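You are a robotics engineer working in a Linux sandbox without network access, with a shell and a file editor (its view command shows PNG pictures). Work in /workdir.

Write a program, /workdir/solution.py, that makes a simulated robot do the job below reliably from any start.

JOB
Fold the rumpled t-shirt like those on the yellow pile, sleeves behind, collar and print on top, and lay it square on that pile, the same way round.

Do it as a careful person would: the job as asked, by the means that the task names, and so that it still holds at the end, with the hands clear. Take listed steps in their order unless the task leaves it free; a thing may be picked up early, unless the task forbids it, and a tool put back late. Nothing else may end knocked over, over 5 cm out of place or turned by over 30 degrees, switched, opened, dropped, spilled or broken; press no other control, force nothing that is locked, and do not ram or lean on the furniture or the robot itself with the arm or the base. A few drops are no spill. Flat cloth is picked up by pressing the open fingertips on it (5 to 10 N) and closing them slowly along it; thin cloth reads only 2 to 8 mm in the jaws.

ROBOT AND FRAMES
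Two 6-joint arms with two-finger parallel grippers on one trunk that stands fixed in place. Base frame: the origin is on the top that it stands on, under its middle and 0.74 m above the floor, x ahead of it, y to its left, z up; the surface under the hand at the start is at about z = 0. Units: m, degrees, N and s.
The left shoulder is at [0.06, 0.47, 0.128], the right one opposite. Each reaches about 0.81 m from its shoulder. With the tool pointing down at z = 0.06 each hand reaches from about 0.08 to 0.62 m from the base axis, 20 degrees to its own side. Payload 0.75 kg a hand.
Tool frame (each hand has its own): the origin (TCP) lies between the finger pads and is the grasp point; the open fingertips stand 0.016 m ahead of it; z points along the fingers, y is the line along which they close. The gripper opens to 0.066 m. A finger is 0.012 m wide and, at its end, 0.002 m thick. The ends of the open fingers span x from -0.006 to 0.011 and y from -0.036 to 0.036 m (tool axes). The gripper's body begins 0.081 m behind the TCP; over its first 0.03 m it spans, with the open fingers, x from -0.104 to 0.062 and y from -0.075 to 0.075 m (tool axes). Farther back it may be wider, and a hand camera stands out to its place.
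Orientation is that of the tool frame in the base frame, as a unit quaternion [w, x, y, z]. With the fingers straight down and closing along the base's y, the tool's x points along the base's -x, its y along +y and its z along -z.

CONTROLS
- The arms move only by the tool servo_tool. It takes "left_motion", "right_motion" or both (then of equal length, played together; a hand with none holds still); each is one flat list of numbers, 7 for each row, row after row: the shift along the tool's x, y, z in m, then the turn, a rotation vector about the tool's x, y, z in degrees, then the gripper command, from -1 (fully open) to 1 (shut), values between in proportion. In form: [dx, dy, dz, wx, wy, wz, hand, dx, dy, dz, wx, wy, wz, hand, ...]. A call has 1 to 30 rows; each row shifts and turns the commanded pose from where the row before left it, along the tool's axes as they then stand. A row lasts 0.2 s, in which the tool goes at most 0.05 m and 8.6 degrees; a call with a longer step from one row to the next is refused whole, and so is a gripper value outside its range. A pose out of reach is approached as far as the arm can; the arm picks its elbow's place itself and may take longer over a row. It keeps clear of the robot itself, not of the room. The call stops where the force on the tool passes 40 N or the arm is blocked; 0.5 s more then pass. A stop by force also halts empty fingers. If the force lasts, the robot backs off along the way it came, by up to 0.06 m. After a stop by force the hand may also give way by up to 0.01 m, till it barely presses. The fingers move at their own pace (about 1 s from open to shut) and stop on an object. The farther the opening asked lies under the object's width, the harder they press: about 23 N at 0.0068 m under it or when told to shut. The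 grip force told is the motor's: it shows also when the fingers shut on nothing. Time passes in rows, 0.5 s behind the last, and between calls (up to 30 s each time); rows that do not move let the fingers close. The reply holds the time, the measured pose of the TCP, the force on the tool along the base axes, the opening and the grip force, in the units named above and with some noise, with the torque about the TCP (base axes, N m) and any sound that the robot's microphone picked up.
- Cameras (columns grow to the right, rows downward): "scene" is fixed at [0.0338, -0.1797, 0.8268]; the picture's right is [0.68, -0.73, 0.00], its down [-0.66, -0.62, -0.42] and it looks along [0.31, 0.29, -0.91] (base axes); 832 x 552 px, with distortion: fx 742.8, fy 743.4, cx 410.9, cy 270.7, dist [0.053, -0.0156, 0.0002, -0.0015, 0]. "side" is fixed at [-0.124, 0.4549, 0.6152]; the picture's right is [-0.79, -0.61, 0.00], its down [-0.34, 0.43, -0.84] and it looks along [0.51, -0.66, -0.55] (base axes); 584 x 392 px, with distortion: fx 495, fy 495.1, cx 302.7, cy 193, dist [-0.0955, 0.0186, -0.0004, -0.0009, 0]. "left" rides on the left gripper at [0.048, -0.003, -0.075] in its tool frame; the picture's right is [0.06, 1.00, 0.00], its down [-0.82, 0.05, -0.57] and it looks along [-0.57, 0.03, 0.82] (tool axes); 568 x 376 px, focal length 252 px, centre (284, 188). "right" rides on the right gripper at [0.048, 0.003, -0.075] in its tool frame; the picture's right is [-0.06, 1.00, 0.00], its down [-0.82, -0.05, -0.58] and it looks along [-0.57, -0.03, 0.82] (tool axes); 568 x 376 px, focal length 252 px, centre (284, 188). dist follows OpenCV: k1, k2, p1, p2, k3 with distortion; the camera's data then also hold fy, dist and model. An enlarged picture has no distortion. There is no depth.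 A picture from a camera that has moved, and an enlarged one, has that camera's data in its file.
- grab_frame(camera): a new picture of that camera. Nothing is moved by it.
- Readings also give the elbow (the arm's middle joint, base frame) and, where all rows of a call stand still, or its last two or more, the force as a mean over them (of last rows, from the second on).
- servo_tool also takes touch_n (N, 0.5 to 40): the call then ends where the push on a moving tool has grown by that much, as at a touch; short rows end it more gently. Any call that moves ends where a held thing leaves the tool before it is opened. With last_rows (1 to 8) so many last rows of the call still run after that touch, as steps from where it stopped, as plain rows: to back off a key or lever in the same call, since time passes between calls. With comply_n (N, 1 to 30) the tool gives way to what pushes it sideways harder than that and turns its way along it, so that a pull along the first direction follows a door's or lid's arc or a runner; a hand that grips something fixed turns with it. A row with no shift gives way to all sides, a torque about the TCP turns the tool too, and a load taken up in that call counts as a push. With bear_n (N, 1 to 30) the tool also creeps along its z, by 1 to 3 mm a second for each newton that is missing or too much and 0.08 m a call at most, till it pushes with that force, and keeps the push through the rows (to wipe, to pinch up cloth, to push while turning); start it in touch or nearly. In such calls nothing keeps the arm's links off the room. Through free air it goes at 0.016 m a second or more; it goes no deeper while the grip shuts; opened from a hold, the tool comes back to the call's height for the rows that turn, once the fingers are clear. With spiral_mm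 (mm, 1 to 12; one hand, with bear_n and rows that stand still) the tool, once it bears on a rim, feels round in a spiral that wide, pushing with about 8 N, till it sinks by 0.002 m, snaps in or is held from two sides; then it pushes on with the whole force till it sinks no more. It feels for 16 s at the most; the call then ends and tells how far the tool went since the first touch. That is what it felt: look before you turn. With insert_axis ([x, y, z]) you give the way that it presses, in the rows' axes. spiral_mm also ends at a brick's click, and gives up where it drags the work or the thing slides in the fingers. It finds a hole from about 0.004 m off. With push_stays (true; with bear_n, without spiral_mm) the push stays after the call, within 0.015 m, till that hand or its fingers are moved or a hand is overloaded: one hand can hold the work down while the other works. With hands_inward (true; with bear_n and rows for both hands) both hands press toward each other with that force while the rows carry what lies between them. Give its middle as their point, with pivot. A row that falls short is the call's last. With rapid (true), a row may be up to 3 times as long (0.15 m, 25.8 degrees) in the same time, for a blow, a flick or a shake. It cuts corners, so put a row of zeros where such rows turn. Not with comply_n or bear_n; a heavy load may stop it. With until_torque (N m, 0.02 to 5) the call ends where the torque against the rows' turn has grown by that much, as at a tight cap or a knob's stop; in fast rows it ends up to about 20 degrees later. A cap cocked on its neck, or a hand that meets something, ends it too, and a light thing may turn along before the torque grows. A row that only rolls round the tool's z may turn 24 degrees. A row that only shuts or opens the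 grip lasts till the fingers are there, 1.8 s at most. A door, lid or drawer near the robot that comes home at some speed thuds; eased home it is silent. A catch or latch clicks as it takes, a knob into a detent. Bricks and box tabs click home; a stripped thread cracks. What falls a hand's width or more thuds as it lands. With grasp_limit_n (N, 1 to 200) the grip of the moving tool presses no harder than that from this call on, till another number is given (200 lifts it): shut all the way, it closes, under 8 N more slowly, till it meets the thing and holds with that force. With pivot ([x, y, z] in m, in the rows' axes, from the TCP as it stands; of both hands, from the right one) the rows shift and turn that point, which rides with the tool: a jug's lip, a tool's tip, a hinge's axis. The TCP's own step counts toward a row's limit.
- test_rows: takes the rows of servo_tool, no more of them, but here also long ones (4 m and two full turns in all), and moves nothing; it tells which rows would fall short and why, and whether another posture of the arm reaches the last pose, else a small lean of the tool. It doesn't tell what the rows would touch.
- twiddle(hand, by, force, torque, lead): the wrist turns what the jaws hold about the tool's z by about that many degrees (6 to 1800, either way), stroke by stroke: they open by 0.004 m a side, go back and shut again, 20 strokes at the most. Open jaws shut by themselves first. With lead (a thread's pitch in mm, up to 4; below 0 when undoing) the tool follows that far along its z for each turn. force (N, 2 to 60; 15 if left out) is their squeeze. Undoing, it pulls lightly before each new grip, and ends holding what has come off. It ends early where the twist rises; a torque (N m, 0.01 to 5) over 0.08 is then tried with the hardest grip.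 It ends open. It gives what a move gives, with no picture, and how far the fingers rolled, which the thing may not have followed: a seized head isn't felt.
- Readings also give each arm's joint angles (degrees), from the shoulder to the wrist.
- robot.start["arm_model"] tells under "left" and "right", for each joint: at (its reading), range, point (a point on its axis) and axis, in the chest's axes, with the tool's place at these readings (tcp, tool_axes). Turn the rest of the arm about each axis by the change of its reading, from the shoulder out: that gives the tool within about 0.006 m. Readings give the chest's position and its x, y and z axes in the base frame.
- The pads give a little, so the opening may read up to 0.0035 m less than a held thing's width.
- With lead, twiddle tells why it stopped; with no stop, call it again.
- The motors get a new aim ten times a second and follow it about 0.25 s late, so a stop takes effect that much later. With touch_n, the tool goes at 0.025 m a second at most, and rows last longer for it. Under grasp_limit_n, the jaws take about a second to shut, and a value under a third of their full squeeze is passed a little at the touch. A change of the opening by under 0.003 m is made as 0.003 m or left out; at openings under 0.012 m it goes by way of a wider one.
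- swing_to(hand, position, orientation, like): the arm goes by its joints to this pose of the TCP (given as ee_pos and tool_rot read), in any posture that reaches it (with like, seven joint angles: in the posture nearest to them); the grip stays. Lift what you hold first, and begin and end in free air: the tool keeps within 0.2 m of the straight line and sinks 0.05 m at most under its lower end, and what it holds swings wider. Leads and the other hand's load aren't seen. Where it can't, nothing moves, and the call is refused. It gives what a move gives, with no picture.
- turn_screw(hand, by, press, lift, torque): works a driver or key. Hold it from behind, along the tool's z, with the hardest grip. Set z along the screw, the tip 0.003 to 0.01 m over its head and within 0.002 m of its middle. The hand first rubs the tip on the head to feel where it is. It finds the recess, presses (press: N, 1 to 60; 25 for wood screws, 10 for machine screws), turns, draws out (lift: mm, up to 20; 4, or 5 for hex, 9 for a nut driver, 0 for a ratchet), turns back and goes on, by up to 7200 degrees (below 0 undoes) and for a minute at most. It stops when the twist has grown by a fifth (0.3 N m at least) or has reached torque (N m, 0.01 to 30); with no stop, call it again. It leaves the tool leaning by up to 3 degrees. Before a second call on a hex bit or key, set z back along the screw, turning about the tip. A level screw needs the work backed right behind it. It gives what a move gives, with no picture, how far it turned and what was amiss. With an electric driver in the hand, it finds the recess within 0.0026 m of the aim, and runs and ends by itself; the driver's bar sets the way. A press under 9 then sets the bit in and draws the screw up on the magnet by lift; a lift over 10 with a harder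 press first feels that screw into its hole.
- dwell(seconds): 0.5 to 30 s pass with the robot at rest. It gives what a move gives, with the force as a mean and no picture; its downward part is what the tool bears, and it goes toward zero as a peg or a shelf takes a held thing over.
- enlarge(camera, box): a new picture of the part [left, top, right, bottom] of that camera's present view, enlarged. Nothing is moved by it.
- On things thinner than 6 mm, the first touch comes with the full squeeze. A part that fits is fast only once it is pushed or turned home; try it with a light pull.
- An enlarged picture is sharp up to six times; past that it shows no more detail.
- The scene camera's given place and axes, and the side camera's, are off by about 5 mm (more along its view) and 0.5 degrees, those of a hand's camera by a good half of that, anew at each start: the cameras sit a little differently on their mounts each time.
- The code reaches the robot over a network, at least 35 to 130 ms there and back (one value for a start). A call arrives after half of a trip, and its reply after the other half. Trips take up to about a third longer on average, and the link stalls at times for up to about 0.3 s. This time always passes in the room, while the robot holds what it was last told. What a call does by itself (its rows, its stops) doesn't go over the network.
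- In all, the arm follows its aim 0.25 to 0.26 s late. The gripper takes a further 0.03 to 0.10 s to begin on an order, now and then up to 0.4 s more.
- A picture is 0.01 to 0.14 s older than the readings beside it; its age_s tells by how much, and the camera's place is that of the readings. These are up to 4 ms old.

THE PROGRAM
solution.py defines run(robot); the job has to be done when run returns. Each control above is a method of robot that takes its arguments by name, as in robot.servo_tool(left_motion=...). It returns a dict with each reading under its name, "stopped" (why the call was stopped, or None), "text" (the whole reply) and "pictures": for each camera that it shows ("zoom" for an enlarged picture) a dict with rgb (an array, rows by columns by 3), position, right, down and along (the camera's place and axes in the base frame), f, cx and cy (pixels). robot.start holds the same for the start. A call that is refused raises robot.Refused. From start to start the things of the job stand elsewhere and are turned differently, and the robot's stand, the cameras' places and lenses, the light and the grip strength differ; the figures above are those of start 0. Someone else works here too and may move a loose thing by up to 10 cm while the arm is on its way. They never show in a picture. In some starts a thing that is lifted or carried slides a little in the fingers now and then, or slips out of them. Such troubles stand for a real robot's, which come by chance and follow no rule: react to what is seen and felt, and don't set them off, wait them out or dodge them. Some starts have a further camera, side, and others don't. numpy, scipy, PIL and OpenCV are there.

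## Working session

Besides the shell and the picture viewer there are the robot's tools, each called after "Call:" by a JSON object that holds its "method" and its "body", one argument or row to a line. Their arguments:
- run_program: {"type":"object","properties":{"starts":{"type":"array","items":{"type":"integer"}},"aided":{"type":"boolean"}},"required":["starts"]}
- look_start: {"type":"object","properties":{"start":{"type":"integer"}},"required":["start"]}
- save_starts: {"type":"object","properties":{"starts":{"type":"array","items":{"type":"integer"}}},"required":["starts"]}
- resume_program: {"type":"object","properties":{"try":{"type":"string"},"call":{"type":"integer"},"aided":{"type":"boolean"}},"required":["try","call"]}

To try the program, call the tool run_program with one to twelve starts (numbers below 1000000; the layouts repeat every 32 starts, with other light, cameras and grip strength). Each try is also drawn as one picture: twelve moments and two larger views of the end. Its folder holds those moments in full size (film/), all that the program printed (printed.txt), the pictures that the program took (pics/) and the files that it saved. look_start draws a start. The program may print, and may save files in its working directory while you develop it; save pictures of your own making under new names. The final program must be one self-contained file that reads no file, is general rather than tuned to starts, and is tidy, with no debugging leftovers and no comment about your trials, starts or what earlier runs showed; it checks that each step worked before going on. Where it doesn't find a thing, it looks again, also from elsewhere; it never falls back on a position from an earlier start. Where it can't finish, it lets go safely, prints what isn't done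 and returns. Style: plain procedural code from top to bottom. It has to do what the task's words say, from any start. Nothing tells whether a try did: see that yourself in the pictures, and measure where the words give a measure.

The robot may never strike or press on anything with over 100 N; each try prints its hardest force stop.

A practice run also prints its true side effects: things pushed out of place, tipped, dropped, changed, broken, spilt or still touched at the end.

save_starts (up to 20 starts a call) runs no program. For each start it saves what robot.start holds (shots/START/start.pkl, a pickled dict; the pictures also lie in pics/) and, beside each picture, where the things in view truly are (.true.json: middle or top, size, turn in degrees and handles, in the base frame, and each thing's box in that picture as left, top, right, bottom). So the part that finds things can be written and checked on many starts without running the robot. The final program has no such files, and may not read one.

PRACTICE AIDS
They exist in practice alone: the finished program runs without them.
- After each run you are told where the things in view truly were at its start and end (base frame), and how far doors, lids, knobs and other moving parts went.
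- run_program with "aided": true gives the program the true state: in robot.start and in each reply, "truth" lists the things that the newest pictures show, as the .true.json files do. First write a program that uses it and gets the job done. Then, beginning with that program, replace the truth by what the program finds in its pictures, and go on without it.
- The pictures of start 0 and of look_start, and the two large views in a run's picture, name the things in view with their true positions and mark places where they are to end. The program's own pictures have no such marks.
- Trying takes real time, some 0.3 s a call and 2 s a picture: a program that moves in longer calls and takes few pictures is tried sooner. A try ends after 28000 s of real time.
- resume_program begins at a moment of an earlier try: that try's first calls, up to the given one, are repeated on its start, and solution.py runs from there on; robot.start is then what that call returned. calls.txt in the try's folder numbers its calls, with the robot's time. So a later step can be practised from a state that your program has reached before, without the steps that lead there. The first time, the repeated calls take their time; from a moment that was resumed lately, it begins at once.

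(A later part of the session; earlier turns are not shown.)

```bash
cd /workdir && cat src/b_pile.py src/c_spread.py
```

```text
# ---------------------------------------------------------------- the pile

def rectangle(points):
    """Middle, heading (the one nearest to x), length and width of the least box round points."""
    (x, y), _, angle = cv2.minAreaRect((1000 * points[:, :2]).astype(np.float32))
    heading = (angle + 45) % 90 - 45
    return {"middle": np.array([x, y, 0]) / 1000, "heading": heading,
            "length": np.ptp(points @ unit(heading)), "width": np.ptp(points @ unit(heading + 90))}


def view_from_above(bot, middle, level):
    """Maps the yellow, printed thing under a place with the right hand's camera."""
    move(bot, {"right": goal(at_height(middle - [0.035, 0, 0], 0.33), tool(0, 20, 180), FULL_OPENING)}, stride=0.048)
    points = grid(middle[0] - 0.22, middle[0] + 0.22, middle[1] - 0.22, middle[1] + 0.22, level)
    colours, inside = hand_view(bot, "right", points)
    dev_image(bot, "above", colours * (0.4 + 0.6 * inside[..., None]))  #D
    for mask in patches(cloth_in(colours) & inside):
        if (is_print(colours) & mask).sum() * CELL ** 2 > 0.0005:
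            cut = (ndimage.binary_dilation(mask) & ~inside).sum() * CELL
            return {"points": points, "colours": colours, "mask": mask, "cloth": points[mask] * [1, 1, 0], "cut": cut}
    return None


def find_pile(bot, guesses):
    """Looks down from the guessed places till the whole yellow pile is in view."""
    for middle in guesses:
        for _ in range(3):
            view = view_from_above(bot, middle, PILE_TOP)
            if view is None:
                break
            pile = {**rectangle(view["cloth"]), "top": PILE_TOP, "view": view}
            dev_log("pile", pile["middle"], pile["heading"], pile["length"], pile["width"], view["cut"])  #D
            if np.linalg.norm(pile["middle"] - middle) < 0.02 or view["cut"] < 0.02:
                return pile
            middle = pile["middle"]
    raise Setback("the yellow pile is not to be seen")


PILE_TOP = 0.06
# ---------------------------------------------------------------- spreading the shirt

def cuff_grip(hand, outline, index, inward):
    """Where to take the cuff at a corner of the outline: by its edge if that lies flat, else by its tip."""
    corner = outline[index]
    for way in (1, -1):
        run = outline[(index + way * np.arange(60)) % len(outline)]
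        run = run[:np.argmax(np.linalg.norm(run - corner, axis=1) > 0.062) + 1]
        along = bearing(run[-1] - run[len(run) // 5])
        across = (run - run[-1]) @ unit(along + 90)
        if len(run) > 20 and np.abs(across[len(run) // 5:]).max() < 0.003 and abs(wrap(along - inward)) > 45:
            normal = along + 90 * np.sign(wrap(inward - along))
            point = run[len(run) // 3] - 0.008 * unit(normal)
            return point, level_tool(hand, point, normal + 90 * SIDE[hand])
    point = corner + 0.012 * unit(inward)
    return point, level_tool(hand, point, inward + 90 * SIDE[hand])


def heap_grips(view):
    """Grips at the two ends of the shirt's longest extent, which are likely to be its cuffs."""
    outline = outline_of(view)
    spans = outline[:, None] - outline[None]
    length = np.linalg.norm(spans, axis=-1)
    left, right = np.unravel_index(np.argmax(length * (spans @ unit(105) > 0)), length.shape)
    across = bearing(outline[left] - outline[right])
    return {"left": cuff_grip("left", outline, left, across + 180), "right": cuff_grip("right", outline, right, across)}


def stretched(middle, direction, span, z, yaws=(0, 0)):
    """A station with the left hand toward a bearing from the middle and the right one opposite."""
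    return {hand: goal(np.array([*middle, z]) + SIDE[hand] * span / 2 * unit(direction), tool(yaw))
            for hand, yaw in zip(HANDS, yaws)}


def lifted(bot, z):
    return {hand: goal(at_height(bot["aim"][hand][0], z)) for hand in HANDS}


def lay_sideways(bot):
    """Opens the heap by its cuffs and lays it down a quarter turn on, so that the hands can swap cuffs."""
    for _ in range(5):
        view = look(bot, 0.012)
        if pinch(bot, view, heap_grips(view), 0.05, clearance=0.06):
            break
    else:
        raise Setback("the cuffs could not be pinched")
    turning = [stretched((0.33, 0.05), 110, 0.3, 0.26, (15, 25)),
               stretched((0.34, 0.04), 120, CUFF_SPAN, 0.31, (20, 30)),
               stretched((0.345, 0.09), 150, 0.41, 0.33, (35, 45)),
               stretched((0.345, 0.12), 165, 0.40, 0.30, (45, 50))]
    # Going back over the table at the end unrolls the collar end, which hangs ahead of the body.
    laying = [stretched((0.35, y), 180, 0.40, z, (45, 45)) for y, z in
              ((0.02, 0.20), (-0.10, 0.13), (-0.10, 0.08), (-0.06, 0.045), (0.0, 0.03), (0.02, 0.03))]
    carry(bot, lifted(bot, 0.1), *turning, *laying)
    release(bot, HANDS)


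def work_place(pile):
    """Where the shirt is to be folded: its sleeve clear of the pile, its hem in reach of both hands."""
    cuff_line = np.array([0.23, max(0.02, pile["middle"][1] + 0.385), 0.0])
    heading = bearing(np.array([0.49, 0.03, 0.0]) - cuff_line) * 0.6
    return {"hem": cuff_line + 0.26 * unit(heading), "heading": heading}


def lay_face_down(bot, direction):
    """Takes the cuffs, the left hand the one toward a bearing, and draws the shirt out toward the robot."""
    for attempt in range(5):
        view = look(bot, 0.01)
        grips = {}
        for hand in HANDS:
            outward = direction + 90 - 90 * SIDE[hand]
            point = tip(view["cloth"], outward, 0.01) - (0.008 + 0.003 * attempt) * unit(outward)
            grips[hand] = (point, level_tool(hand, point, direction / 2 - 45))
        if pinch(bot, view, grips, 0.04):
            break
    else:
        raise Setback("the cuffs could not be pinched")
    place = work_place(bot["pile"])
    turning = [stretched((0.35, 0.03), 25, 0.40, 0.26, (-35, -35)),
               stretched((0.40, 0.04), 62, CUFF_SPAN, 0.345, (-15, -15)),
               stretched((0.48, 0.04), 80, CUFF_SPAN, 0.345)]
    laying = [stretched(on_shirt(place, up, 0)[:2], place["heading"] + 87, CUFF_SPAN, z, [place["heading"]] * 2)
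              for up, z in ((-0.09, 0.345), (-0.085, 0.30), (-0.06, 0.24), (0.035, 0.135), (0.13, 0.06), (0.17, 0.03))]
    carry(bot, lifted(bot, 0.1), *(turning if direction < 45 else []), *laying)
    release(bot, HANDS)


def edge_line(along, across, stations):
    """Slope and intercept of the edge where across is greatest, robustly, over stations of along."""
    edge = [(station, across[near].max()) for station in stations
            if (near := np.abs(along - station) < CELL).any()]
    if len(edge) < 5:
        raise Setback("the shirt has no straight edge where one should be")
    slope, intercept = stats.theilslopes([value for _, value in edge], [station for station, _ in edge],
                                         method="joint")[:2]
    return slope, intercept


def body_frame(view):
    """The middle of the hem, the bearing from the collar to it and the width of the body there."""
    cloth = view["cloth"]
    hem, heading = tip(cloth, 0, 0.1), 0.0
    for _ in range(4):
        out, side = (cloth - hem) @ unit(heading), (cloth - hem) @ unit(heading + 90)
        slope, end = edge_line(side, out, np.arange(-0.07, 0.071, 0.01))
        stations = end - np.arange(0.02, 0.125, 0.01)
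        left, right = edge_line(out, side, stations), edge_line(out, -side, stations)
        left_edge, right_edge = np.polyval(left, end - 0.04), -np.polyval(right, end - 0.04)
        hem = hem + end * unit(heading) + (left_edge + right_edge) / 2 * unit(heading + 90)
        heading += np.degrees(np.arctan((left[0] - right[0]) / 4 - slope / 2))
    return {"hem": hem, "heading": heading, "width": left_edge - right_edge}


def on_shirt(body, up, side):
    """The point so far from the hem toward the collar and so far to the left of the middle line."""
    return body["hem"] - up * unit(body["heading"]) + side * unit(body["heading"] + 90)


def shirt_coordinates(body, points):
    offsets = points - body["hem"]
    return -offsets @ unit(body["heading"]), offsets @ unit(body["heading"] + 90)


def shoulder_seam(view, body, side):
    """How far from the hem the turned-back collar end lies on the body: the first dark line across it."""
    up, across = shirt_coordinates(body, view["cloth"])
    crease = np.mean([up[np.abs(across - sign * side) < 0.01].max() for sign in (1, -1)])
    mirrored = 2 * crease - SHOULDER_POINT[0]
    ups, sides = np.arange(mirrored - 0.012, mirrored + 0.06, 0.001), np.arange(-0.022, 0.023, 0.0015)
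    darkness = np.zeros(len(ups))
    for slope in np.arange(0.1, 0.81, 0.07):
        points = on_shirt(body, (ups[:, None] + slope * sides)[..., None], side + np.sign(side) * sides[:, None])
        shade = np.log(top_view(view["camera"], points + 0.006 * UP)[0][..., :2].sum(-1) + 10)
        ridges = np.sort(ndimage.gaussian_filter1d(shade, 3, axis=0) - shade, axis=1)
        darkness = np.maximum(darkness, ridges[:, 5:-5].mean(1))
    if darkness.max() < 0.015:
        raise Setback("the collar is not to be seen")
    return ups[np.argmax(darkness > np.clip(0.25 * darkness.max(), 0.012, 0.02))] + 0.003


def pinch_top_layer(bot, points, inward):
    """Shuts the fingers at heights near the cloth till each hand has the top layer without the body under it."""
    descend(bot, points, 0.024, 0.034)
    left_to_do = list(HANDS)
    for _ in range(9):
        move(bot, {hand: goal(opening=0.0) for hand in left_to_do})
        dev_pinch(bot, {hand: points[hand] for hand in left_to_do})  #D
        steps = {}
        for hand in left_to_do:
            if not holds(bot, hand):
                steps[hand] = -0.003 * UP
            elif bot["reading"][hand + "_finger_gap"] > TWO_LAYERS:
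                steps[hand] = 0.004 * UP + 0.004 * inward
        if not steps:
            return
        left_to_do = list(steps)
        move(bot, {hand: goal(opening=0.034) for hand in steps})
        move(bot, {hand: goal(bot["aim"][hand][0] + step) for hand, step in steps.items()})
    raise Setback("the shoulders could not be pinched")


TWO_LAYERS = 0.0025


def turn_collar_out(bot):
    """The collar end falls back over the body as the shirt is laid; takes it by the shoulders and turns it out."""
    for _ in range(4):
        view = look(bot)
        body = body_frame(view)
        grips, ends = {}, {}
        for hand in HANDS:
            side, yaw = SHOULDER_POINT[1] * SIDE[hand], body["heading"] + 85 * SIDE[hand]
            point = on_shirt(body, shoulder_seam(view, body, side) + 0.015, side)
            end = on_shirt(body, SHOULDER_POINT[0], side)
            grips[hand], ends[hand] = (point, level_tool(hand, point, yaw)), (end, level_tool(hand, end, yaw))
        dev_log("body", body)  #D
        dev_marks(bot, view, [grips[hand][0] for hand in HANDS])  #D
        offsets = hover(bot, view, grips, spread=0.06)
        if offsets:
            break
    else:
        raise Setback("the shoulders could not be found")
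    pinch_top_layer(bot, {hand: grips[hand][0] + (offsets[hand] + bot["offset"][hand]) / 2 for hand in HANDS},
                    -unit(body["heading"]))
    arch(bot, ends, 0.075)
    # A short pull by both shoulders draws the body straight.
    place = work_place(bot["pile"])
    station = {}
    for hand in HANDS:
        end = on_shirt(place, SHOULDER_POINT[0], SHOULDER_POINT[1] * SIDE[hand])
        station[hand] = goal(at_height(end + bot["offset"][hand] - bot["offset"]["right"], 0.028),
                             level_tool(hand, end, place["heading"] + 85 * SIDE[hand]))
    carry(bot, station, stride=0.015)
    dev_rep(bot, "pulled")  #D
    release(bot, HANDS, 0.022)
```

```bash
cd /workdir && cat src/d_fold.py src/e_lay.py src/z_run.py src/dev_hooks.py; cat mk.sh sheet.py hi.py
```

```text
# ---------------------------------------------------------------- folding

def follow(body, old, new):
    """The body's frame moved along with the part of the outline that two maps share."""
    nearness = np.exp(-0.5 * (ndimage.distance_transform_edt(~(new["mask"] ^ ndimage.binary_erosion(new["mask"]))) / 2) ** 2)
    nearness = np.pad(nearness, 60).astype(np.float32)
    outline, best = outline_of(old) - body["hem"], (-1, None, None)
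    for turn in sorted(np.arange(-20, 20.1, 1.0), key=abs):
        turned = Rotation.from_euler("z", turn, degrees=True).apply(outline) + body["hem"]
        cells = np.round((turned - new["points"][0, 0])[:, :2] / CELL).astype(int)
        corner = cells.min(0)
        stamp = np.zeros(np.ptp(cells, axis=0) + 1, np.float32)
        stamp[tuple((cells - corner).T)] = 1 / len(cells)
        _, score, _, (column, row) = cv2.minMaxLoc(cv2.matchTemplate(nearness, stamp, cv2.TM_CCORR))
        if score > best[0] + 0.01:
            best = (score, turn, CELL * np.append(np.array([row, column]) - 60 - corner, 0))
    dev_log("follow", *best)  #D
    if best[0] < 0.3:
        raise Setback("the shirt has lost its shape")
    return {**body, "hem": body["hem"] + best[2], "heading": body["heading"] + best[1]}


def flat_shirt(bot):
    """Checks that the shirt lies flat and face down; returns the map and the body's frame."""
    view = look(bot)
    body = body_frame(view)
    up, side = shirt_coordinates(body, view["cloth"])
    body["length"] = up[np.abs(side) < 0.08].max()
    dev_log("flat", body, side.min(), side.max())  #D
    return view, body


def fold_hem_corner(bot, hand, view, body, attempt):
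    up, side = shirt_coordinates(body, view["cloth"])
    corner = np.argmax(SIDE[hand] * side - 1.5 * up)
    grip_up, grip_side = up[corner] + 0.014, SIDE[hand] * side[corner] - 0.002 - 0.003 * attempt
    point = on_shirt(body, grip_up, SIDE[hand] * grip_side)
    if not pinch(bot, view, {hand: (point, level_tool(hand, point, body["heading"]))}, 0.026):
        return False
    end = on_shirt(body, 0.014, SIDE[hand] * (HEM_WIDTH + 0.015 - BODY_WIDTH / 2))
    fold_over(bot, {hand: (end, tool(body["heading"], 25, body["heading"] + 90 * SIDE[hand]))}, 0.04, steps=8)
    return True


def fold_sleeve(bot, hand, view, body, attempt):
    outward = body["heading"] + 90 * SIDE[hand]
    point = tip(view["cloth"], outward, 0.012) - (0.002 + 0.004 * attempt) * unit(outward)
    if not pinch(bot, view, {hand: (point, level_tool(hand, point, body["heading"]))}, 0.026):
        return False
    up, side = shirt_coordinates(body, point)
    end = on_shirt(body, min(up, 0.29), SIDE[hand] * (CHEST_WIDTH + 0.015) - side)
    fold_over(bot, {hand: (end, tool(body["heading"]))}, 0.08, end_z=0.032)
    return True


HEM_WIDTH = 0.155
CHEST_WIDTH = 0.168


def fold_sides(bot, view, body):
    """Folds the sleeves and then the hem's corners in over the back."""
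    for fold in (fold_sleeve, fold_hem_corner):
        for hand in HANDS:
            for attempt in range(4):
                done = fold(bot, hand, view, body, attempt)
                old, view = view, look(bot)
                body = follow(body, old, view)
                if done:
                    break
            else:
                raise Setback("a side could not be pinched")
    up, side = shirt_coordinates(body, view["cloth"])  #D
    dev_log("strip", *[[side[np.abs(up - u) < 0.005].max(), side[np.abs(up - u) < 0.005].min()] for u in (0.02, 0.1, 0.2, 0.3)], up.min(), up.max())  #D
    return view, body


def fold_in_half(bot, view, body):
    """Takes the hem in both hands and lays it on the shoulders."""
    for attempt in range(4):
        up, side = shirt_coordinates(body, view["cloth"])
        grips, ends = {}, {}
        for hand in HANDS:
            across = SIDE[hand] * ((SIDE[hand] * side[up < 0.03]).max() - 0.02)
            point = on_shirt(body, up[np.abs(side - across) < 0.008].min() + 0.004 + 0.003 * attempt, across)
            yaw, end = body["heading"] + 85 * SIDE[hand], on_shirt(body, 0.325, across)
            grips[hand], ends[hand] = (point, level_tool(hand, point, yaw, 18)), (end, level_tool(hand, end, yaw, 18))
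        if pinch(bot, view, grips, 0.036):
            fold_over(bot, ends, 0.12, end_z=0.04, steps=14)
            return
        old, view = view, look(bot)
        body = follow(body, old, view)
    raise Setback("the hem could not be pinched")


# ---------------------------------------------------------------- laying it on the pile

def measure_pile(bot):
    """Finds the pile again and looks closely at its two near corners."""
    pile = find_pile(bot, [bot["pile"]["middle"], *PILE_GUESSES])
    seen, corners = {}, {}
    for hand in HANDS:
        seen[hand] = (pile["middle"] - pile["length"] / 2 * unit(pile["heading"])
                      + SIDE[hand] * pile["width"] / 2 * unit(pile["heading"] + 90))
        above = at_height(seen[hand] + [0.03, -0.01 * SIDE[hand], 0], pile["top"] + 0.06)
        outward = above - SHOULDER["right"]
        above[:2] += max(0.17 - np.hypot(*outward[:2]), 0) * unit(bearing(outward))[:2]
        move(bot, {"right": goal(above + 0.05 * UP, tool(0, 15, 180))}, {"right": goal(above)})
        offset = find_offset(bot, "right", pile["view"], seen[hand], np.zeros(3))
        if offset is None:
            raise Setback("the pile's corners are not to be seen")
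        corners[hand] = seen[hand] + offset
    move(bot, {"right": goal(above + 0.1 * UP)})
    edge = corners["left"] - corners["right"]
    heading = bearing(edge) - 90
    middle = (corners["left"] + corners["right"]) / 2 + pile["length"] / 2 * unit(heading)
    bot["pile"] = {**pile, "middle": middle, "heading": heading, "width": np.linalg.norm(edge)}
    dev_log("pile fine", bot["pile"], "top est", 0.385 - 0.325 * np.linalg.norm(edge) / pile["width"])  #D


def take_by_the_fold(bot):
    """Pinches the two far corners of the folded shirt; returns the bearing of its fold's normal."""
    for attempt in range(4):
        view = look(bot, 0.012)
        box = rectangle(view["cloth"])
        out = (view["cloth"] - box["middle"]) @ unit(box["heading"])
        side = (view["cloth"] - box["middle"]) @ unit(box["heading"] + 90)
        slope, end = edge_line(side, out, np.arange(-0.06, 0.061, 0.01))
        heading = box["heading"] - np.degrees(np.arctan(slope))
        grips = {}
        for hand, yaw, lean in (("left", -90, 40), ("right", -88, 30)):
            across = SIDE[hand] * ((SIDE[hand] * side[np.abs(out - end + 0.02) < 0.012]).max() - 0.014)
            point = (box["middle"] + (end + slope * across - 0.006 - 0.003 * attempt) * unit(box["heading"])
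                     + across * unit(box["heading"] + 90))
            grips[hand] = (point, level_tool(hand, point, heading + yaw, lean))
        dev_log("packet", box, heading)  #D
        dev_marks(bot, view, [grips[hand][0] for hand in HANDS])  #D
        if pinch(bot, view, grips, 0.04, clearance=0.055):
            return grips["left"][0] - grips["right"][0]
    raise Setback("the folded shirt could not be pinched")


def lay_on_pile(bot):
    """Lifts the folded shirt by its fold and draws it onto the pile from the far side, print up."""
    line = take_by_the_fold(bot)
    pile, span = bot["pile"], np.linalg.norm(line)
    apart = bot["offset"]["left"] - bot["offset"]["right"]

    def hold(left, heading, leans):
        outward = bearing(left - SHOULDER["left"])
        return {"left": goal(left, tool(heading - 90, leans[0], outward if leans[0] > 40 else heading - 90)),
                "right": goal(left - apart + span * unit(heading - 90), tool(heading - 88, leans[1], heading + 90))}

    start, heading = bot["aim"]["left"][0], bearing(line) - 90
    carry(bot, *[hold(at_height(start, z) - back * unit(heading), heading, (40, 30))
                 for back, z in ((0.005, 0.08), (0.04, 0.16), (0.06, 0.24), (0.04, 0.30))], stride=0.025)
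    corner = (pile["middle"] + apart - (pile["length"] / 2 - 0.02) * unit(pile["heading"])
              + span / 2 * unit(pile["heading"] + 90))
    stations = []
    for beyond, height in ((0.2, 0.23), (0.195, 0.19), (0.15, 0.155), (0.10, 0.12), (0.06, 0.09), (0.025, 0.055), (0, 0.03)):
        # Where the left arm falls short, the shirt comes in at a slant and is swung straight on the way.
        for slant in np.arange(0, 60, 0.5):
            left = at_height(corner + beyond * unit(pile["heading"] + slant), pile["top"] + height)
            if np.linalg.norm(left - SHOULDER["left"]) < 0.79:
                break
        dev_log("station", left, slant)  #D
        stations.append(hold(left, pile["heading"] + slant / 2, (45, 10)))
    carry(bot, stations[0], stride=0.025)
    dev_rep(bot, "over")  #D
    carry(bot, *stations[1:], stride=0.02)
    dev_rep(bot, "laid")  #D
    release(bot, HANDS)


PILE_GUESSES = [np.array([x, y, 0]) for x, y in ((0.29, -0.32), (0.4, -0.25), (0.3, -0.45))]


def begin(robot):
    bot = {"robot": robot, "reading": robot.start, "cameras": list(robot.start["pictures"]),
           "offset": {hand: np.zeros(3) for hand in HANDS}, "looks": {hand: 0 for hand in HANDS}}
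    bot["aim"] = {hand: (position(bot, hand), orientation(bot, hand), FULL_OPENING) for hand in HANDS}
    return bot


def work(bot):
    bot["pile"] = find_pile(bot, PILE_GUESSES)
    lay_sideways(bot)
    lay_face_down(bot, 0)
    turn_collar_out(bot)
    view, body = flat_shirt(bot)
    view, body = fold_sides(bot, view, body)
    fold_in_half(bot, view, body)
    park(bot)
    measure_pile(bot)
    lay_on_pile(bot)
    park(bot)
    view_from_above(bot, bot["pile"]["view"]["cloth"].mean(0), 0.075)
    dev_log("END", DEV["truth"])


def run(robot):
    bot = begin(robot)
    try:
        work(bot)
    except Exception as e:
        import traceback
        dev_log(traceback.format_exc())
        print(repr(e), traceback.extract_tb(e.__traceback__)[2].name)


# ======== development hooks
import pickle
DEV = {"n": 0, "k": 0, "truth": None}
def dev_fmt(v):
    if isinstance(v, np.ndarray): return str(np.round(v, 4).tolist())
    if isinstance(v, (float, np.floating)): return f"{v:.4f}"
    if isinstance(v, dict): return "{" + " ".join(f"{k}={dev_fmt(x)}" for k, x in v.items() if k not in ("view", "camera")) + "}"
    if isinstance(v, (list, tuple)): return "[" + " ".join(dev_fmt(x) for x in v) + "]"
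    return str(v)
def dev_log(*a):
    with open("log.txt", "a") as f: print(f"#{DEV['n']}", *[dev_fmt(x) for x in a], file=f)
def dev_call(bot, reply):
    DEV["n"] += 1
    t = [t for t in reply.get("truth") or [] if t["name"] == "yellow t-shirt"]
    if t: DEV["truth"] = t[0]
    head = reply["text"].split("clock")[0].strip()
    if "left_ee_pos" in reply and (head or reply["stopped"]): dev_log("NOTE", reply["stopped"], head[:300].replace("\n", " | "))
def dev_rep(bot, tag):
    r = bot["reading"]
    dev_log(tag, f"t={r['clock']}", *[f"{h[0]}: p={r[h+'_ee_pos']} e={dev_fmt(position(bot,h)-bot['aim'][h][0])} F={r[h+'_wrist_force']} gap={r[h+'_finger_gap']};" for h in HANDS])
def dev_pinch(bot, pts):
    r = bot["reading"]
    dev_log("pinch", f"t={r['clock']}", *[f"{h[0]}: p={r[h+'_ee_pos']} miss={dev_fmt((position(bot,h)-p)[:2])} Fz={r[h+'_wrist_force'][2]} gap={r[h+'_finger_gap']};" for h, p in pts.items()])
def dev_image(bot, tag, im):
    DEV["k"] += 1
    cv2.imwrite(f"d{DEV['k']:02d}_{DEV['n']:03d}_{tag}.png", np.ascontiguousarray(np.clip(im, 0, 255).astype(np.uint8)[::-1, ::-1, ::-1]))
def dev_draw(view, pts=()):
    im = view["colours"].copy()
    im[view["mask"] ^ ndimage.binary_erosion(view["mask"])] = (255, 0, 255)
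    for p in pts:
        i, j = np.round((p[:2] - view["points"][0, 0, :2]) / CELL).astype(int)
        cv2.circle(im, (int(j), int(i)), 2, (255, 0, 0), -1)
    return im[:, 100:]
def dev_view(bot, view):
    t = DEV["truth"]
    dev_log("look", f"t={bot['reading']['clock']}", "err", bot["offset"], *(["own", t["own_corners"], "neck", t["neck"], t["lies_open"], t["top_z"]] if t else []))
    dev_image(bot, "look", dev_draw(view))
    with open(f"state_{DEV['n']:03d}.pkl", "wb") as f:
        pickle.dump({k: ({a: b for a, b in v.items() if a != "view"} if k == "pile" else v) for k, v in bot.items() if k not in ("robot", "reading")}, f)
def dev_marks(bot, view, pts): dev_image(bot, "marks", dev_draw(view, pts))
def dev_match(bot, hand, colours, inside, mapped, best, score, shift, point, expected):
    im = colours * (0.4 + 0.6 * inside[..., None]); n = im.shape[0]
    m = mapped[best[0]:best[0] + n, best[1]:best[1] + n]
    im[m ^ ndimage.binary_erosion(m, border_value=1)] = (255, 0, 255)
    cv2.circle(im, (int(n // 2 + shift[1] / CELL), int(n // 2 + shift[0] / CELL)), 1, (255, 0, 0), -1)
    dev_log("match", hand, point[:2], "shift", shift, "total", shift + expected[:2], "score", float(score))
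    dev_image(bot, "match_" + hand[0], cv2.resize(im, (240, 240), interpolation=cv2.INTER_NEAREST))

IDX={(0.236,0.052):12,(0.321,0.117):13,(0.227,0.099):19,(0.276,0.049):5,(0.261,0.073):4,(0.337,0.16):2,(0.362,0.06):0,(0.313,0.099):6,(0.292,0.055):9,(0.257,0.069):10,(0.274,0.03):21,(0.293,0.101):11,(0.271,0.097):15}

def dev_layout(bot):
    t = [t for t in bot["robot"].start["truth"] if t["name"] == "yellow t-shirt"][0]["centre"]
    return IDX[min(IDX, key=lambda k: np.hypot(k[0] - t[0], k[1] - t[1]))]
#!/bin/bash
# mk.sh [extra files]: development build; mk.sh final: clean build
cd /workdir/src
if [ "$1" = final ]; then cat [a-z]_*.py | grep -v '#D$' > ../solution.py
else cat [a-z]_*.py dev_hooks.py "$@" > ../solution.py; fi
cd ..; python3 -m py_compile solution.py; date
#!/usr/bin/env python3
# sheet.py run regex height [starts...] : one row of dev images per start
import sys,glob,re,cv2,numpy as np
run,pat,H=sys.argv[1],sys.argv[2],int(sys.argv[3])
if run=='last': run=sorted(glob.glob('runs/*'))[-1].split('/')[1][:3]
ds=sorted(glob.glob(f'runs/{run}_*'),key=lambda d:int(d.split('start')[1]))
if sys.argv[4:]: ds=[d for d in ds if d.split('start')[1] in sys.argv[4:]]
W=1900;rows=[];cur=[]
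for d in ds:
    ims=[]
    for f in sorted(glob.glob(d+'/d*.png')):
        if not re.search(pat,f.split('/')[-1]): continue
        im=cv2.imread(f);im=cv2.resize(im,(int(im.shape[1]*H/im.shape[0]),H),interpolation=cv2.INTER_AREA if H<im.shape[0] else cv2.INTER_CUBIC)
        cv2.putText(im,d.split('start')[1]+':'+f.split('/')[-1][1:-4],(2,12),0,.42,(255,255,255),1);ims.append(im)
    if cur and sum(i.shape[1] for i in cur+ims)>W: rows.append(cur);cur=[]
    for im in ims:
        if sum(i.shape[1] for i in cur)+im.shape[1]>W: rows.append(cur);cur=[]
        cur.append(im)
rows.append(cur);rows=[np.hstack(r) for r in rows if r];w=max(r.shape[1] for r in rows)
cv2.imwrite('v/a.png',np.vstack([np.pad(r,((0,2),(0,w-r.shape[1]),(0,0))) for r in rows]))
#!/usr/bin/env python3
# hi.py res cols box file... : sharp top views of scene pictures
import sys
from util import *
res,cols,bx=float(sys.argv[1]),int(sys.argv[2]),eval(sys.argv[3]);ims=[]
for f in sys.argv[4:]:
    im=topview(loadpic(f),*bx,res,.005).copy();cv2.putText(im,f.split('/')[1]+' '+f.split('/')[-1][:3],(2,14),0,.5,(255,255,255),1);ims.append(im)
while len(ims)%cols: ims.append(ims[0]*0)
save('v/a.png',np.vstack([np.hstack(ims[i:i+cols]) for i in range(0,len(ims),cols)]))
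```

Call:
{"method": "run_program", "body": {
  "starts": [1,3,7,14,22,30,41,45],
  "aided": true
}}

```text
start 1: the program ran to its end; ended at 212 s after 144 calls; force stops 0; side effects: none; picture: runs/029_start1/film.png
truly, at the start (base frame, m): yellow t-shirt middle [0.313, 0.096, 0.023], its own corners (two of the hem, then the upper outer ends) [[0.404, 0.09, 0.002], [0.353, 0.166, 0.015], [0.285, 0.197, 0.011], [0.318, -0.011, 0.001]], the middle of its top edge [0.22, 0.159, 0.015], 24% lying open; folded yellow t-shirt middle [0.303, -0.315, 0.051], turned -90.0 degrees; folded yellow t-shirt middle [0.303, -0.321, 0.03], turned -89.0 degrees; folded white t-shirt middle [0.323, 0.507, 0.071], turned -91.0 degrees; folded yellow t-shirt middle [0.308, -0.316, 0.01], turned -91.0 degrees; folded white t-shirt middle [0.324, 0.504, 0.05], turned -90.0 degrees; folded white t-shirt middle [0.322, 0.499, 0.03], turned -89.0 degrees; folded white t-shirt middle [0.328, 0.505, 0.01], turned -91.0 degrees
truly, at the end (base frame, m): yellow t-shirt middle [0.324, -0.33, 0.073], its own corners (two of the hem, then the upper outer ends) [[0.361, -0.253, 0.072], [0.341, -0.403, 0.06], [0.393, -0.329, 0.063], [0.41, -0.334, 0.061]], the middle of its top edge [0.421, -0.343, 0.046], 30% lying open; folded white t-shirt middle [0.323, 0.507, 0.071], turned -91.0 degrees; folded white t-shirt middle [0.324, 0.504, 0.05], turned -90.0 degrees; folded white t-shirt middle [0.322, 0.499, 0.03], turned -89.0 degrees; folded white t-shirt middle [0.328, 0.505, 0.01], turned -91.0 degrees; folded yellow t-shirt middle [0.301, -0.315, 0.051], turned -90.0 degrees; folded yellow t-shirt middle [0.302, -0.321, 0.03], turned -89.0 degrees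; folded yellow t-shirt middle [0.308, -0.316, 0.01], turned -91.0 degrees

start 3: the program ran to its end; ended at 126 s after 63 calls; force stops 0; side effects: gift tee is still touched; picture: runs/029_start3/film.png
truly, at the start (base frame, m): yellow t-shirt middle [0.351, 0.094, 0.023], its own corners (two of the hem, then the upper outer ends) [[0.442, 0.082, 0.002], [0.396, 0.161, 0.015], [0.329, 0.196, 0.011], [0.35, -0.014, 0.001]], the middle of its top edge [0.262, 0.162, 0.015], 24% lying open; folded yellow t-shirt middle [0.303, -0.315, 0.051], turned -90.0 degrees; folded yellow t-shirt middle [0.303, -0.321, 0.03], turned -89.0 degrees; folded yellow t-shirt middle [0.308, -0.316, 0.01], turned -91.0 degrees; folded white t-shirt middle [0.323, 0.507, 0.071], turned -91.0 degrees; folded white t-shirt middle [0.324, 0.504, 0.05], turned -90.0 degrees; folded white t-shirt middle [0.322, 0.499, 0.03], turned -89.0 degrees; folded white t-shirt middle [0.328, 0.505, 0.01], turned -91.0 degrees
truly, at the end (base frame, m): yellow t-shirt middle [0.373, 0.059, 0.006], its own corners (two of the hem, then the upper outer ends) [[0.562, 0.189, 0.002], [0.526, -0.103, 0.005], [0.271, -0.145, 0.014], [0.342, 0.274, 0.001]], the middle of its top edge [0.364, 0.043, 0.006], 70% lying open; folded yellow t-shirt middle [0.308, -0.316, 0.01], turned -91.0 degrees; folded yellow t-shirt middle [0.303, -0.315, 0.051], turned -90.0 degrees; folded yellow t-shirt middle [0.303, -0.321, 0.03], turned -89.0 degrees; folded white t-shirt middle [0.322, 0.499, 0.03], turned -89.0 degrees; folded white t-shirt middle [0.328, 0.505, 0.01], turned -91.0 degrees; folded white t-shirt middle [0.324, 0.504, 0.05], turned -90.0 degrees; folded white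 t-shirt middle [0.323, 0.507, 0.071], turned -91.0 degrees
Setback('the shoulders could not be pinched') turn_collar_out

start 7: the program ran to its end; ended at 96 s after 64 calls; force stops 0; side effects: gift tee is still touched; picture: runs/029_start7/film.png
truly, at the start (base frame, m): yellow t-shirt middle [0.313, 0.035, 0.023], its own corners (two of the hem, then the upper outer ends) [[0.403, 0.046, 0.002], [0.339, 0.111, 0.015], [0.266, 0.128, 0.011], [0.338, -0.07, 0.001]], the middle of its top edge [0.21, 0.079, 0.015], 24% lying open; folded white t-shirt middle [0.273, 0.507, 0.071], turned -91.0 degrees; folded yellow t-shirt middle [0.253, -0.315, 0.051], turned -90.0 degrees; folded white t-shirt middle [0.274, 0.504, 0.05], turned -90.0 degrees; folded yellow t-shirt middle [0.253, -0.321, 0.03], turned -89.0 degrees; folded white t-shirt middle [0.272, 0.499, 0.03], turned -89.0 degrees; folded yellow t-shirt middle [0.258, -0.316, 0.01], turned -91.0 degrees; caddy cross wall middle [0.405, -0.713, 0.037], turned 0.0 degrees; folded white t-shirt middle [0.278, 0.505, 0.01], turned -91.0 degrees; caddy cross wall middle [0.405, -0.751, 0.037], turned 0.0 degrees; marker plate middle [0.285, -0.74, 0.008], turned -90.0 degrees; cross wall holder middle [0.405, -0.77, 0.008], turned -90.0 degrees; pink memo block middle [0.195, -0.78, 0.039], turned -90.0 degrees
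truly, at the end (base frame, m): yellow t-shirt middle [0.364, 0.084, 0.006], its own corners (two of the hem, then the upper outer ends) [[0.561, 0.192, 0.007], [0.489, -0.095, 0.005], [0.246, -0.112, 0.019], [0.36, 0.297, 0.008]], the middle of its top edge [0.361, 0.07, 0.01], 68% lying open; folded yellow t-shirt middle [0.258, -0.316, 0.01], turned -91.0 degrees; folded yellow t-shirt middle [0.253, -0.315, 0.051], turned -90.0 degrees; folded white t-shirt middle [0.272, 0.499, 0.03], turned -89.0 degrees; folded yellow t-shirt middle [0.253, -0.321, 0.03], turned -89.0 degrees; folded white t-shirt middle [0.278, 0.505, 0.01], turned -91.0 degrees; folded white t-shirt middle [0.274, 0.504, 0.05], turned -90.0 degrees; folded white t-shirt middle [0.273, 0.507, 0.071], turned -91.0 degrees
Setback('the shoulders could not be pinched') turn_collar_out

start 14: the program ran to its end; ended at 238 s after 149 calls; force stops 2, the hardest at 49 N; side effects: none; picture: runs/029_start14/film.png
truly, at the start (base frame, m): yellow t-shirt middle [0.321, 0.13, 0.023], its own corners (two of the hem, then the upper outer ends) [[0.412, 0.133, 0.002], [0.353, 0.204, 0.015], [0.282, 0.227, 0.011], [0.336, 0.024, 0.001]], the middle of its top edge [0.221, 0.183, 0.015], 24% lying open; folded white t-shirt middle [0.323, 0.507, 0.071], turned -91.0 degrees; folded white t-shirt middle [0.324, 0.504, 0.05], turned -90.0 degrees; folded white t-shirt middle [0.322, 0.499, 0.03], turned -89.0 degrees; folded white t-shirt middle [0.328, 0.505, 0.01], turned -91.0 degrees; folded yellow t-shirt middle [0.303, -0.315, 0.051], turned -90.0 degrees; folded yellow t-shirt middle [0.303, -0.321, 0.03], turned -89.0 degrees; folded yellow t-shirt middle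 [0.308, -0.316, 0.01], turned -91.0 degrees
truly, at the end (base frame, m): yellow t-shirt middle [0.28, -0.319, 0.077], its own corners (two of the hem, then the upper outer ends) [[0.327, -0.235, 0.075], [0.35, -0.394, 0.07], [0.355, -0.319, 0.062], [0.317, -0.315, 0.081]], the middle of its top edge [0.381, -0.301, 0.063], 29% lying open; folded white t-shirt middle [0.323, 0.507, 0.071], turned -91.0 degrees; folded white t-shirt middle [0.324, 0.504, 0.05], turned -90.0 degrees; folded white t-shirt middle [0.322, 0.499, 0.03], turned -89.0 degrees; folded white t-shirt middle [0.328, 0.505, 0.01], turned -91.0 degrees; folded yellow t-shirt middle [0.303, -0.315, 0.051], turned -90.0 degrees; folded yellow t-shirt middle [0.303, -0.321, 0.03], turned -89.0 degrees; folded yellow t-shirt middle [0.308, -0.316, 0.01], turned -91.0 degrees

start 22: the program ran to its end; ended at 76 s after 44 calls; force stops 0; side effects: gift tee is still touched; picture: runs/029_start22/film.png
truly, at the start (base frame, m): yellow t-shirt middle [0.291, 0.158, 0.023], its own corners (two of the hem, then the upper outer ends) [[0.364, 0.212, 0.002], [0.276, 0.238, 0.015], [0.204, 0.217, 0.011], [0.364, 0.079, 0.001]], the middle of its top edge [0.179, 0.146, 0.015], 24% lying open; caddy cross wall middle [0.405, -0.663, 0.037], turned 0.0 degrees; caddy cross wall middle [0.405, -0.701, 0.037], turned 0.0 degrees; folded yellow t-shirt middle [0.253, -0.265, 0.051], turned -90.0 degrees; folded yellow t-shirt middle [0.253, -0.271, 0.03], turned -89.0 degrees; folded yellow t-shirt middle [0.258, -0.266, 0.01], turned -91.0 degrees; marker plate middle [0.285, -0.69, 0.008], turned -90.0 degrees; cross wall holder middle [0.405, -0.72, 0.008], turned -90.0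 degrees; folded white t-shirt middle [0.273, 0.557, 0.071], turned -91.0 degrees; folded white t-shirt middle [0.274, 0.554, 0.05], turned -90.0 degrees; folded white t-shirt middle [0.272, 0.549, 0.03], turned -89.0 degrees; folded white t-shirt middle [0.278, 0.555, 0.01], turned -91.0 degrees
truly, at the end (base frame, m): yellow t-shirt middle [0.356, 0.086, 0.005], its own corners (two of the hem, then the upper outer ends) [[0.564, 0.18, 0.004], [0.511, -0.09, 0.002], [0.209, -0.104, 0.009], [0.384, 0.278, 0.012]], the middle of its top edge [0.258, 0.076, 0.024], 82% lying open; folded yellow t-shirt middle [0.258, -0.266, 0.01], turned -91.0 degrees; folded yellow t-shirt middle [0.253, -0.265, 0.051], turned -90.0 degrees; folded yellow t-shirt middle [0.253, -0.271, 0.03], turned -89.0 degrees; folded white t-shirt middle [0.272, 0.549, 0.03], turned -89.0 degrees; folded white t-shirt middle [0.274, 0.554, 0.05], turned -90.0 degrees; folded white t-shirt middle [0.278, 0.555, 0.01], turned -91.0 degrees; folded white t-shirt middle [0.273, 0.557, 0.071], turned -91.0 degrees
Setback('the cloth slipped out of the left hand') turn_collar_out

start 30: the program ran to its end; ended at 208 s after 131 calls; force stops 0; side effects: none; picture: runs/029_start30/film.png
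truly, at the start (base frame, m): yellow t-shirt middle [0.333, 0.052, 0.023], its own corners (two of the hem, then the upper outer ends) [[0.423, 0.056, 0.002], [0.365, 0.126, 0.015], [0.293, 0.149, 0.011], [0.349, -0.054, 0.001]], the middle of its top edge [0.233, 0.104, 0.015], 24% lying open; folded yellow t-shirt middle [0.303, -0.315, 0.051], turned -90.0 degrees; folded yellow t-shirt middle [0.303, -0.321, 0.03], turned -89.0 degrees; folded white t-shirt middle [0.323, 0.507, 0.071], turned -91.0 degrees; folded yellow t-shirt middle [0.308, -0.316, 0.01], turned -91.0 degrees; folded white t-shirt middle [0.324, 0.504, 0.05], turned -90.0 degrees; folded white t-shirt middle [0.322, 0.499, 0.03], turned -89.0 degrees; folded white t-shirt middle [0.328, 0.505, 0.01], turned -91.0 degrees
truly, at the end (base frame, m): yellow t-shirt middle [0.283, -0.326, 0.076], its own corners (two of the hem, then the upper outer ends) [[0.322, -0.256, 0.064], [0.327, -0.428, 0.047], [0.339, -0.319, 0.07], [0.361, -0.309, 0.067]], the middle of its top edge [0.386, -0.342, 0.066], 29% lying open; folded white t-shirt middle [0.323, 0.507, 0.071], turned -91.0 degrees; folded white t-shirt middle [0.324, 0.504, 0.05], turned -90.0 degrees; folded white t-shirt middle [0.322, 0.499, 0.03], turned -89.0 degrees; folded white t-shirt middle [0.328, 0.505, 0.01], turned -91.0 degrees; folded yellow t-shirt middle [0.302, -0.314, 0.051], turned -90.0 degrees; folded yellow t-shirt middle [0.302, -0.32, 0.03], turned -89.0 degrees; folded yellow t-shirt middle [0.307, -0.315, 0.01], turned -91.0 degrees

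start 41: the program ran to its end; ended at 110 s after 66 calls; force stops 0; side effects: gift tee is still touched; picture: runs/029_start41/film.png
truly, at the start (base frame, m): yellow t-shirt middle [0.292, 0.055, 0.023], its own corners (two of the hem, then the upper outer ends) [[0.383, 0.062, 0.002], [0.322, 0.13, 0.015], [0.25, 0.151, 0.011], [0.312, -0.05, 0.001]], the middle of its top edge [0.191, 0.104, 0.015], 24% lying open; folded white t-shirt middle [0.323, 0.457, 0.071], turned -91.0 degrees; folded white t-shirt middle [0.323, 0.454, 0.05], turned -90.0 degrees; folded white t-shirt middle [0.322, 0.449, 0.03], turned -89.0 degrees; folded yellow t-shirt middle [0.303, -0.365, 0.051], turned -90.0 degrees; folded white t-shirt middle [0.327, 0.456, 0.01], turned -91.0 degrees; folded yellow t-shirt middle [0.303, -0.371, 0.03], turned -89.0 degrees; folded yellow t-shirt middle [0.308, -0.365, 0.01], turned -91.0 degrees
truly, at the end (base frame, m): yellow t-shirt middle [0.379, 0.037, 0.006], its own corners (two of the hem, then the upper outer ends) [[0.551, 0.178, 0.002], [0.523, -0.118, 0.007], [0.288, -0.177, 0.016], [0.351, 0.252, 0.001]], the middle of its top edge [0.37, 0.022, 0.006], 68% lying open; folded yellow t-shirt middle [0.308, -0.365, 0.01], turned -91.0 degrees; folded yellow t-shirt middle [0.303, -0.365, 0.051], turned -90.0 degrees; folded white t-shirt middle [0.322, 0.449, 0.03], turned -89.0 degrees; folded yellow t-shirt middle [0.303, -0.371, 0.03], turned -89.0 degrees; folded white t-shirt middle [0.327, 0.456, 0.01], turned -91.0 degrees; folded white t-shirt middle [0.323, 0.454, 0.05], turned -90.0 degrees; folded white t-shirt middle [0.323, 0.457, 0.071], turned -91.0 degrees
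Setback('the shoulders could not be pinched') turn_collar_out

start 45: the program ran to its end; ended at 27 s after 17 calls; force stops 0; side effects: gift tee is still touched; picture: runs/029_start45/film.png
truly, at the start (base frame, m): yellow t-shirt middle [0.321, 0.117, 0.023], its own corners (two of the hem, then the upper outer ends) [[0.394, 0.172, 0.002], [0.306, 0.197, 0.015], [0.234, 0.175, 0.011], [0.394, 0.039, 0.001]], the middle of its top edge [0.209, 0.105, 0.015], 24% lying open; folded yellow t-shirt middle [0.303, -0.315, 0.051], turned -90.0 degrees; folded yellow t-shirt middle [0.303, -0.321, 0.03], turned -89.0 degrees; folded yellow t-shirt middle [0.308, -0.315, 0.01], turned -91.0 degrees; folded white t-shirt middle [0.323, 0.507, 0.071], turned -91.0 degrees; folded white t-shirt middle [0.323, 0.504, 0.05], turned -90.0 degrees; folded white t-shirt middle [0.322, 0.499, 0.03], turned -89.0 degrees; folded white t-shirt middle [0.327, 0.506, 0.01], turned -91.0 degrees
truly, at the end (base frame, m): yellow t-shirt middle [0.339, 0.003, 0.011], its own corners (two of the hem, then the upper outer ends) [[0.47, 0.07, 0.003], [0.201, 0.141, 0.002], [0.146, 0.01, 0.003], [0.556, 0.001, 0.013]], the middle of its top edge [0.334, -0.102, 0.006], 58% lying open; folded yellow t-shirt middle [0.303, -0.315, 0.051], turned -90.0 degrees; folded yellow t-shirt middle [0.308, -0.315, 0.01], turned -91.0 degrees; folded yellow t-shirt middle [0.303, -0.321, 0.03], turned -89.0 degrees
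Setback('the cloth slipped out of the right hand') lay_sideways
```

```bash
cd /workdir && ./sheet.py last 'look|marks|above' 135
```

```text
(no output)
```

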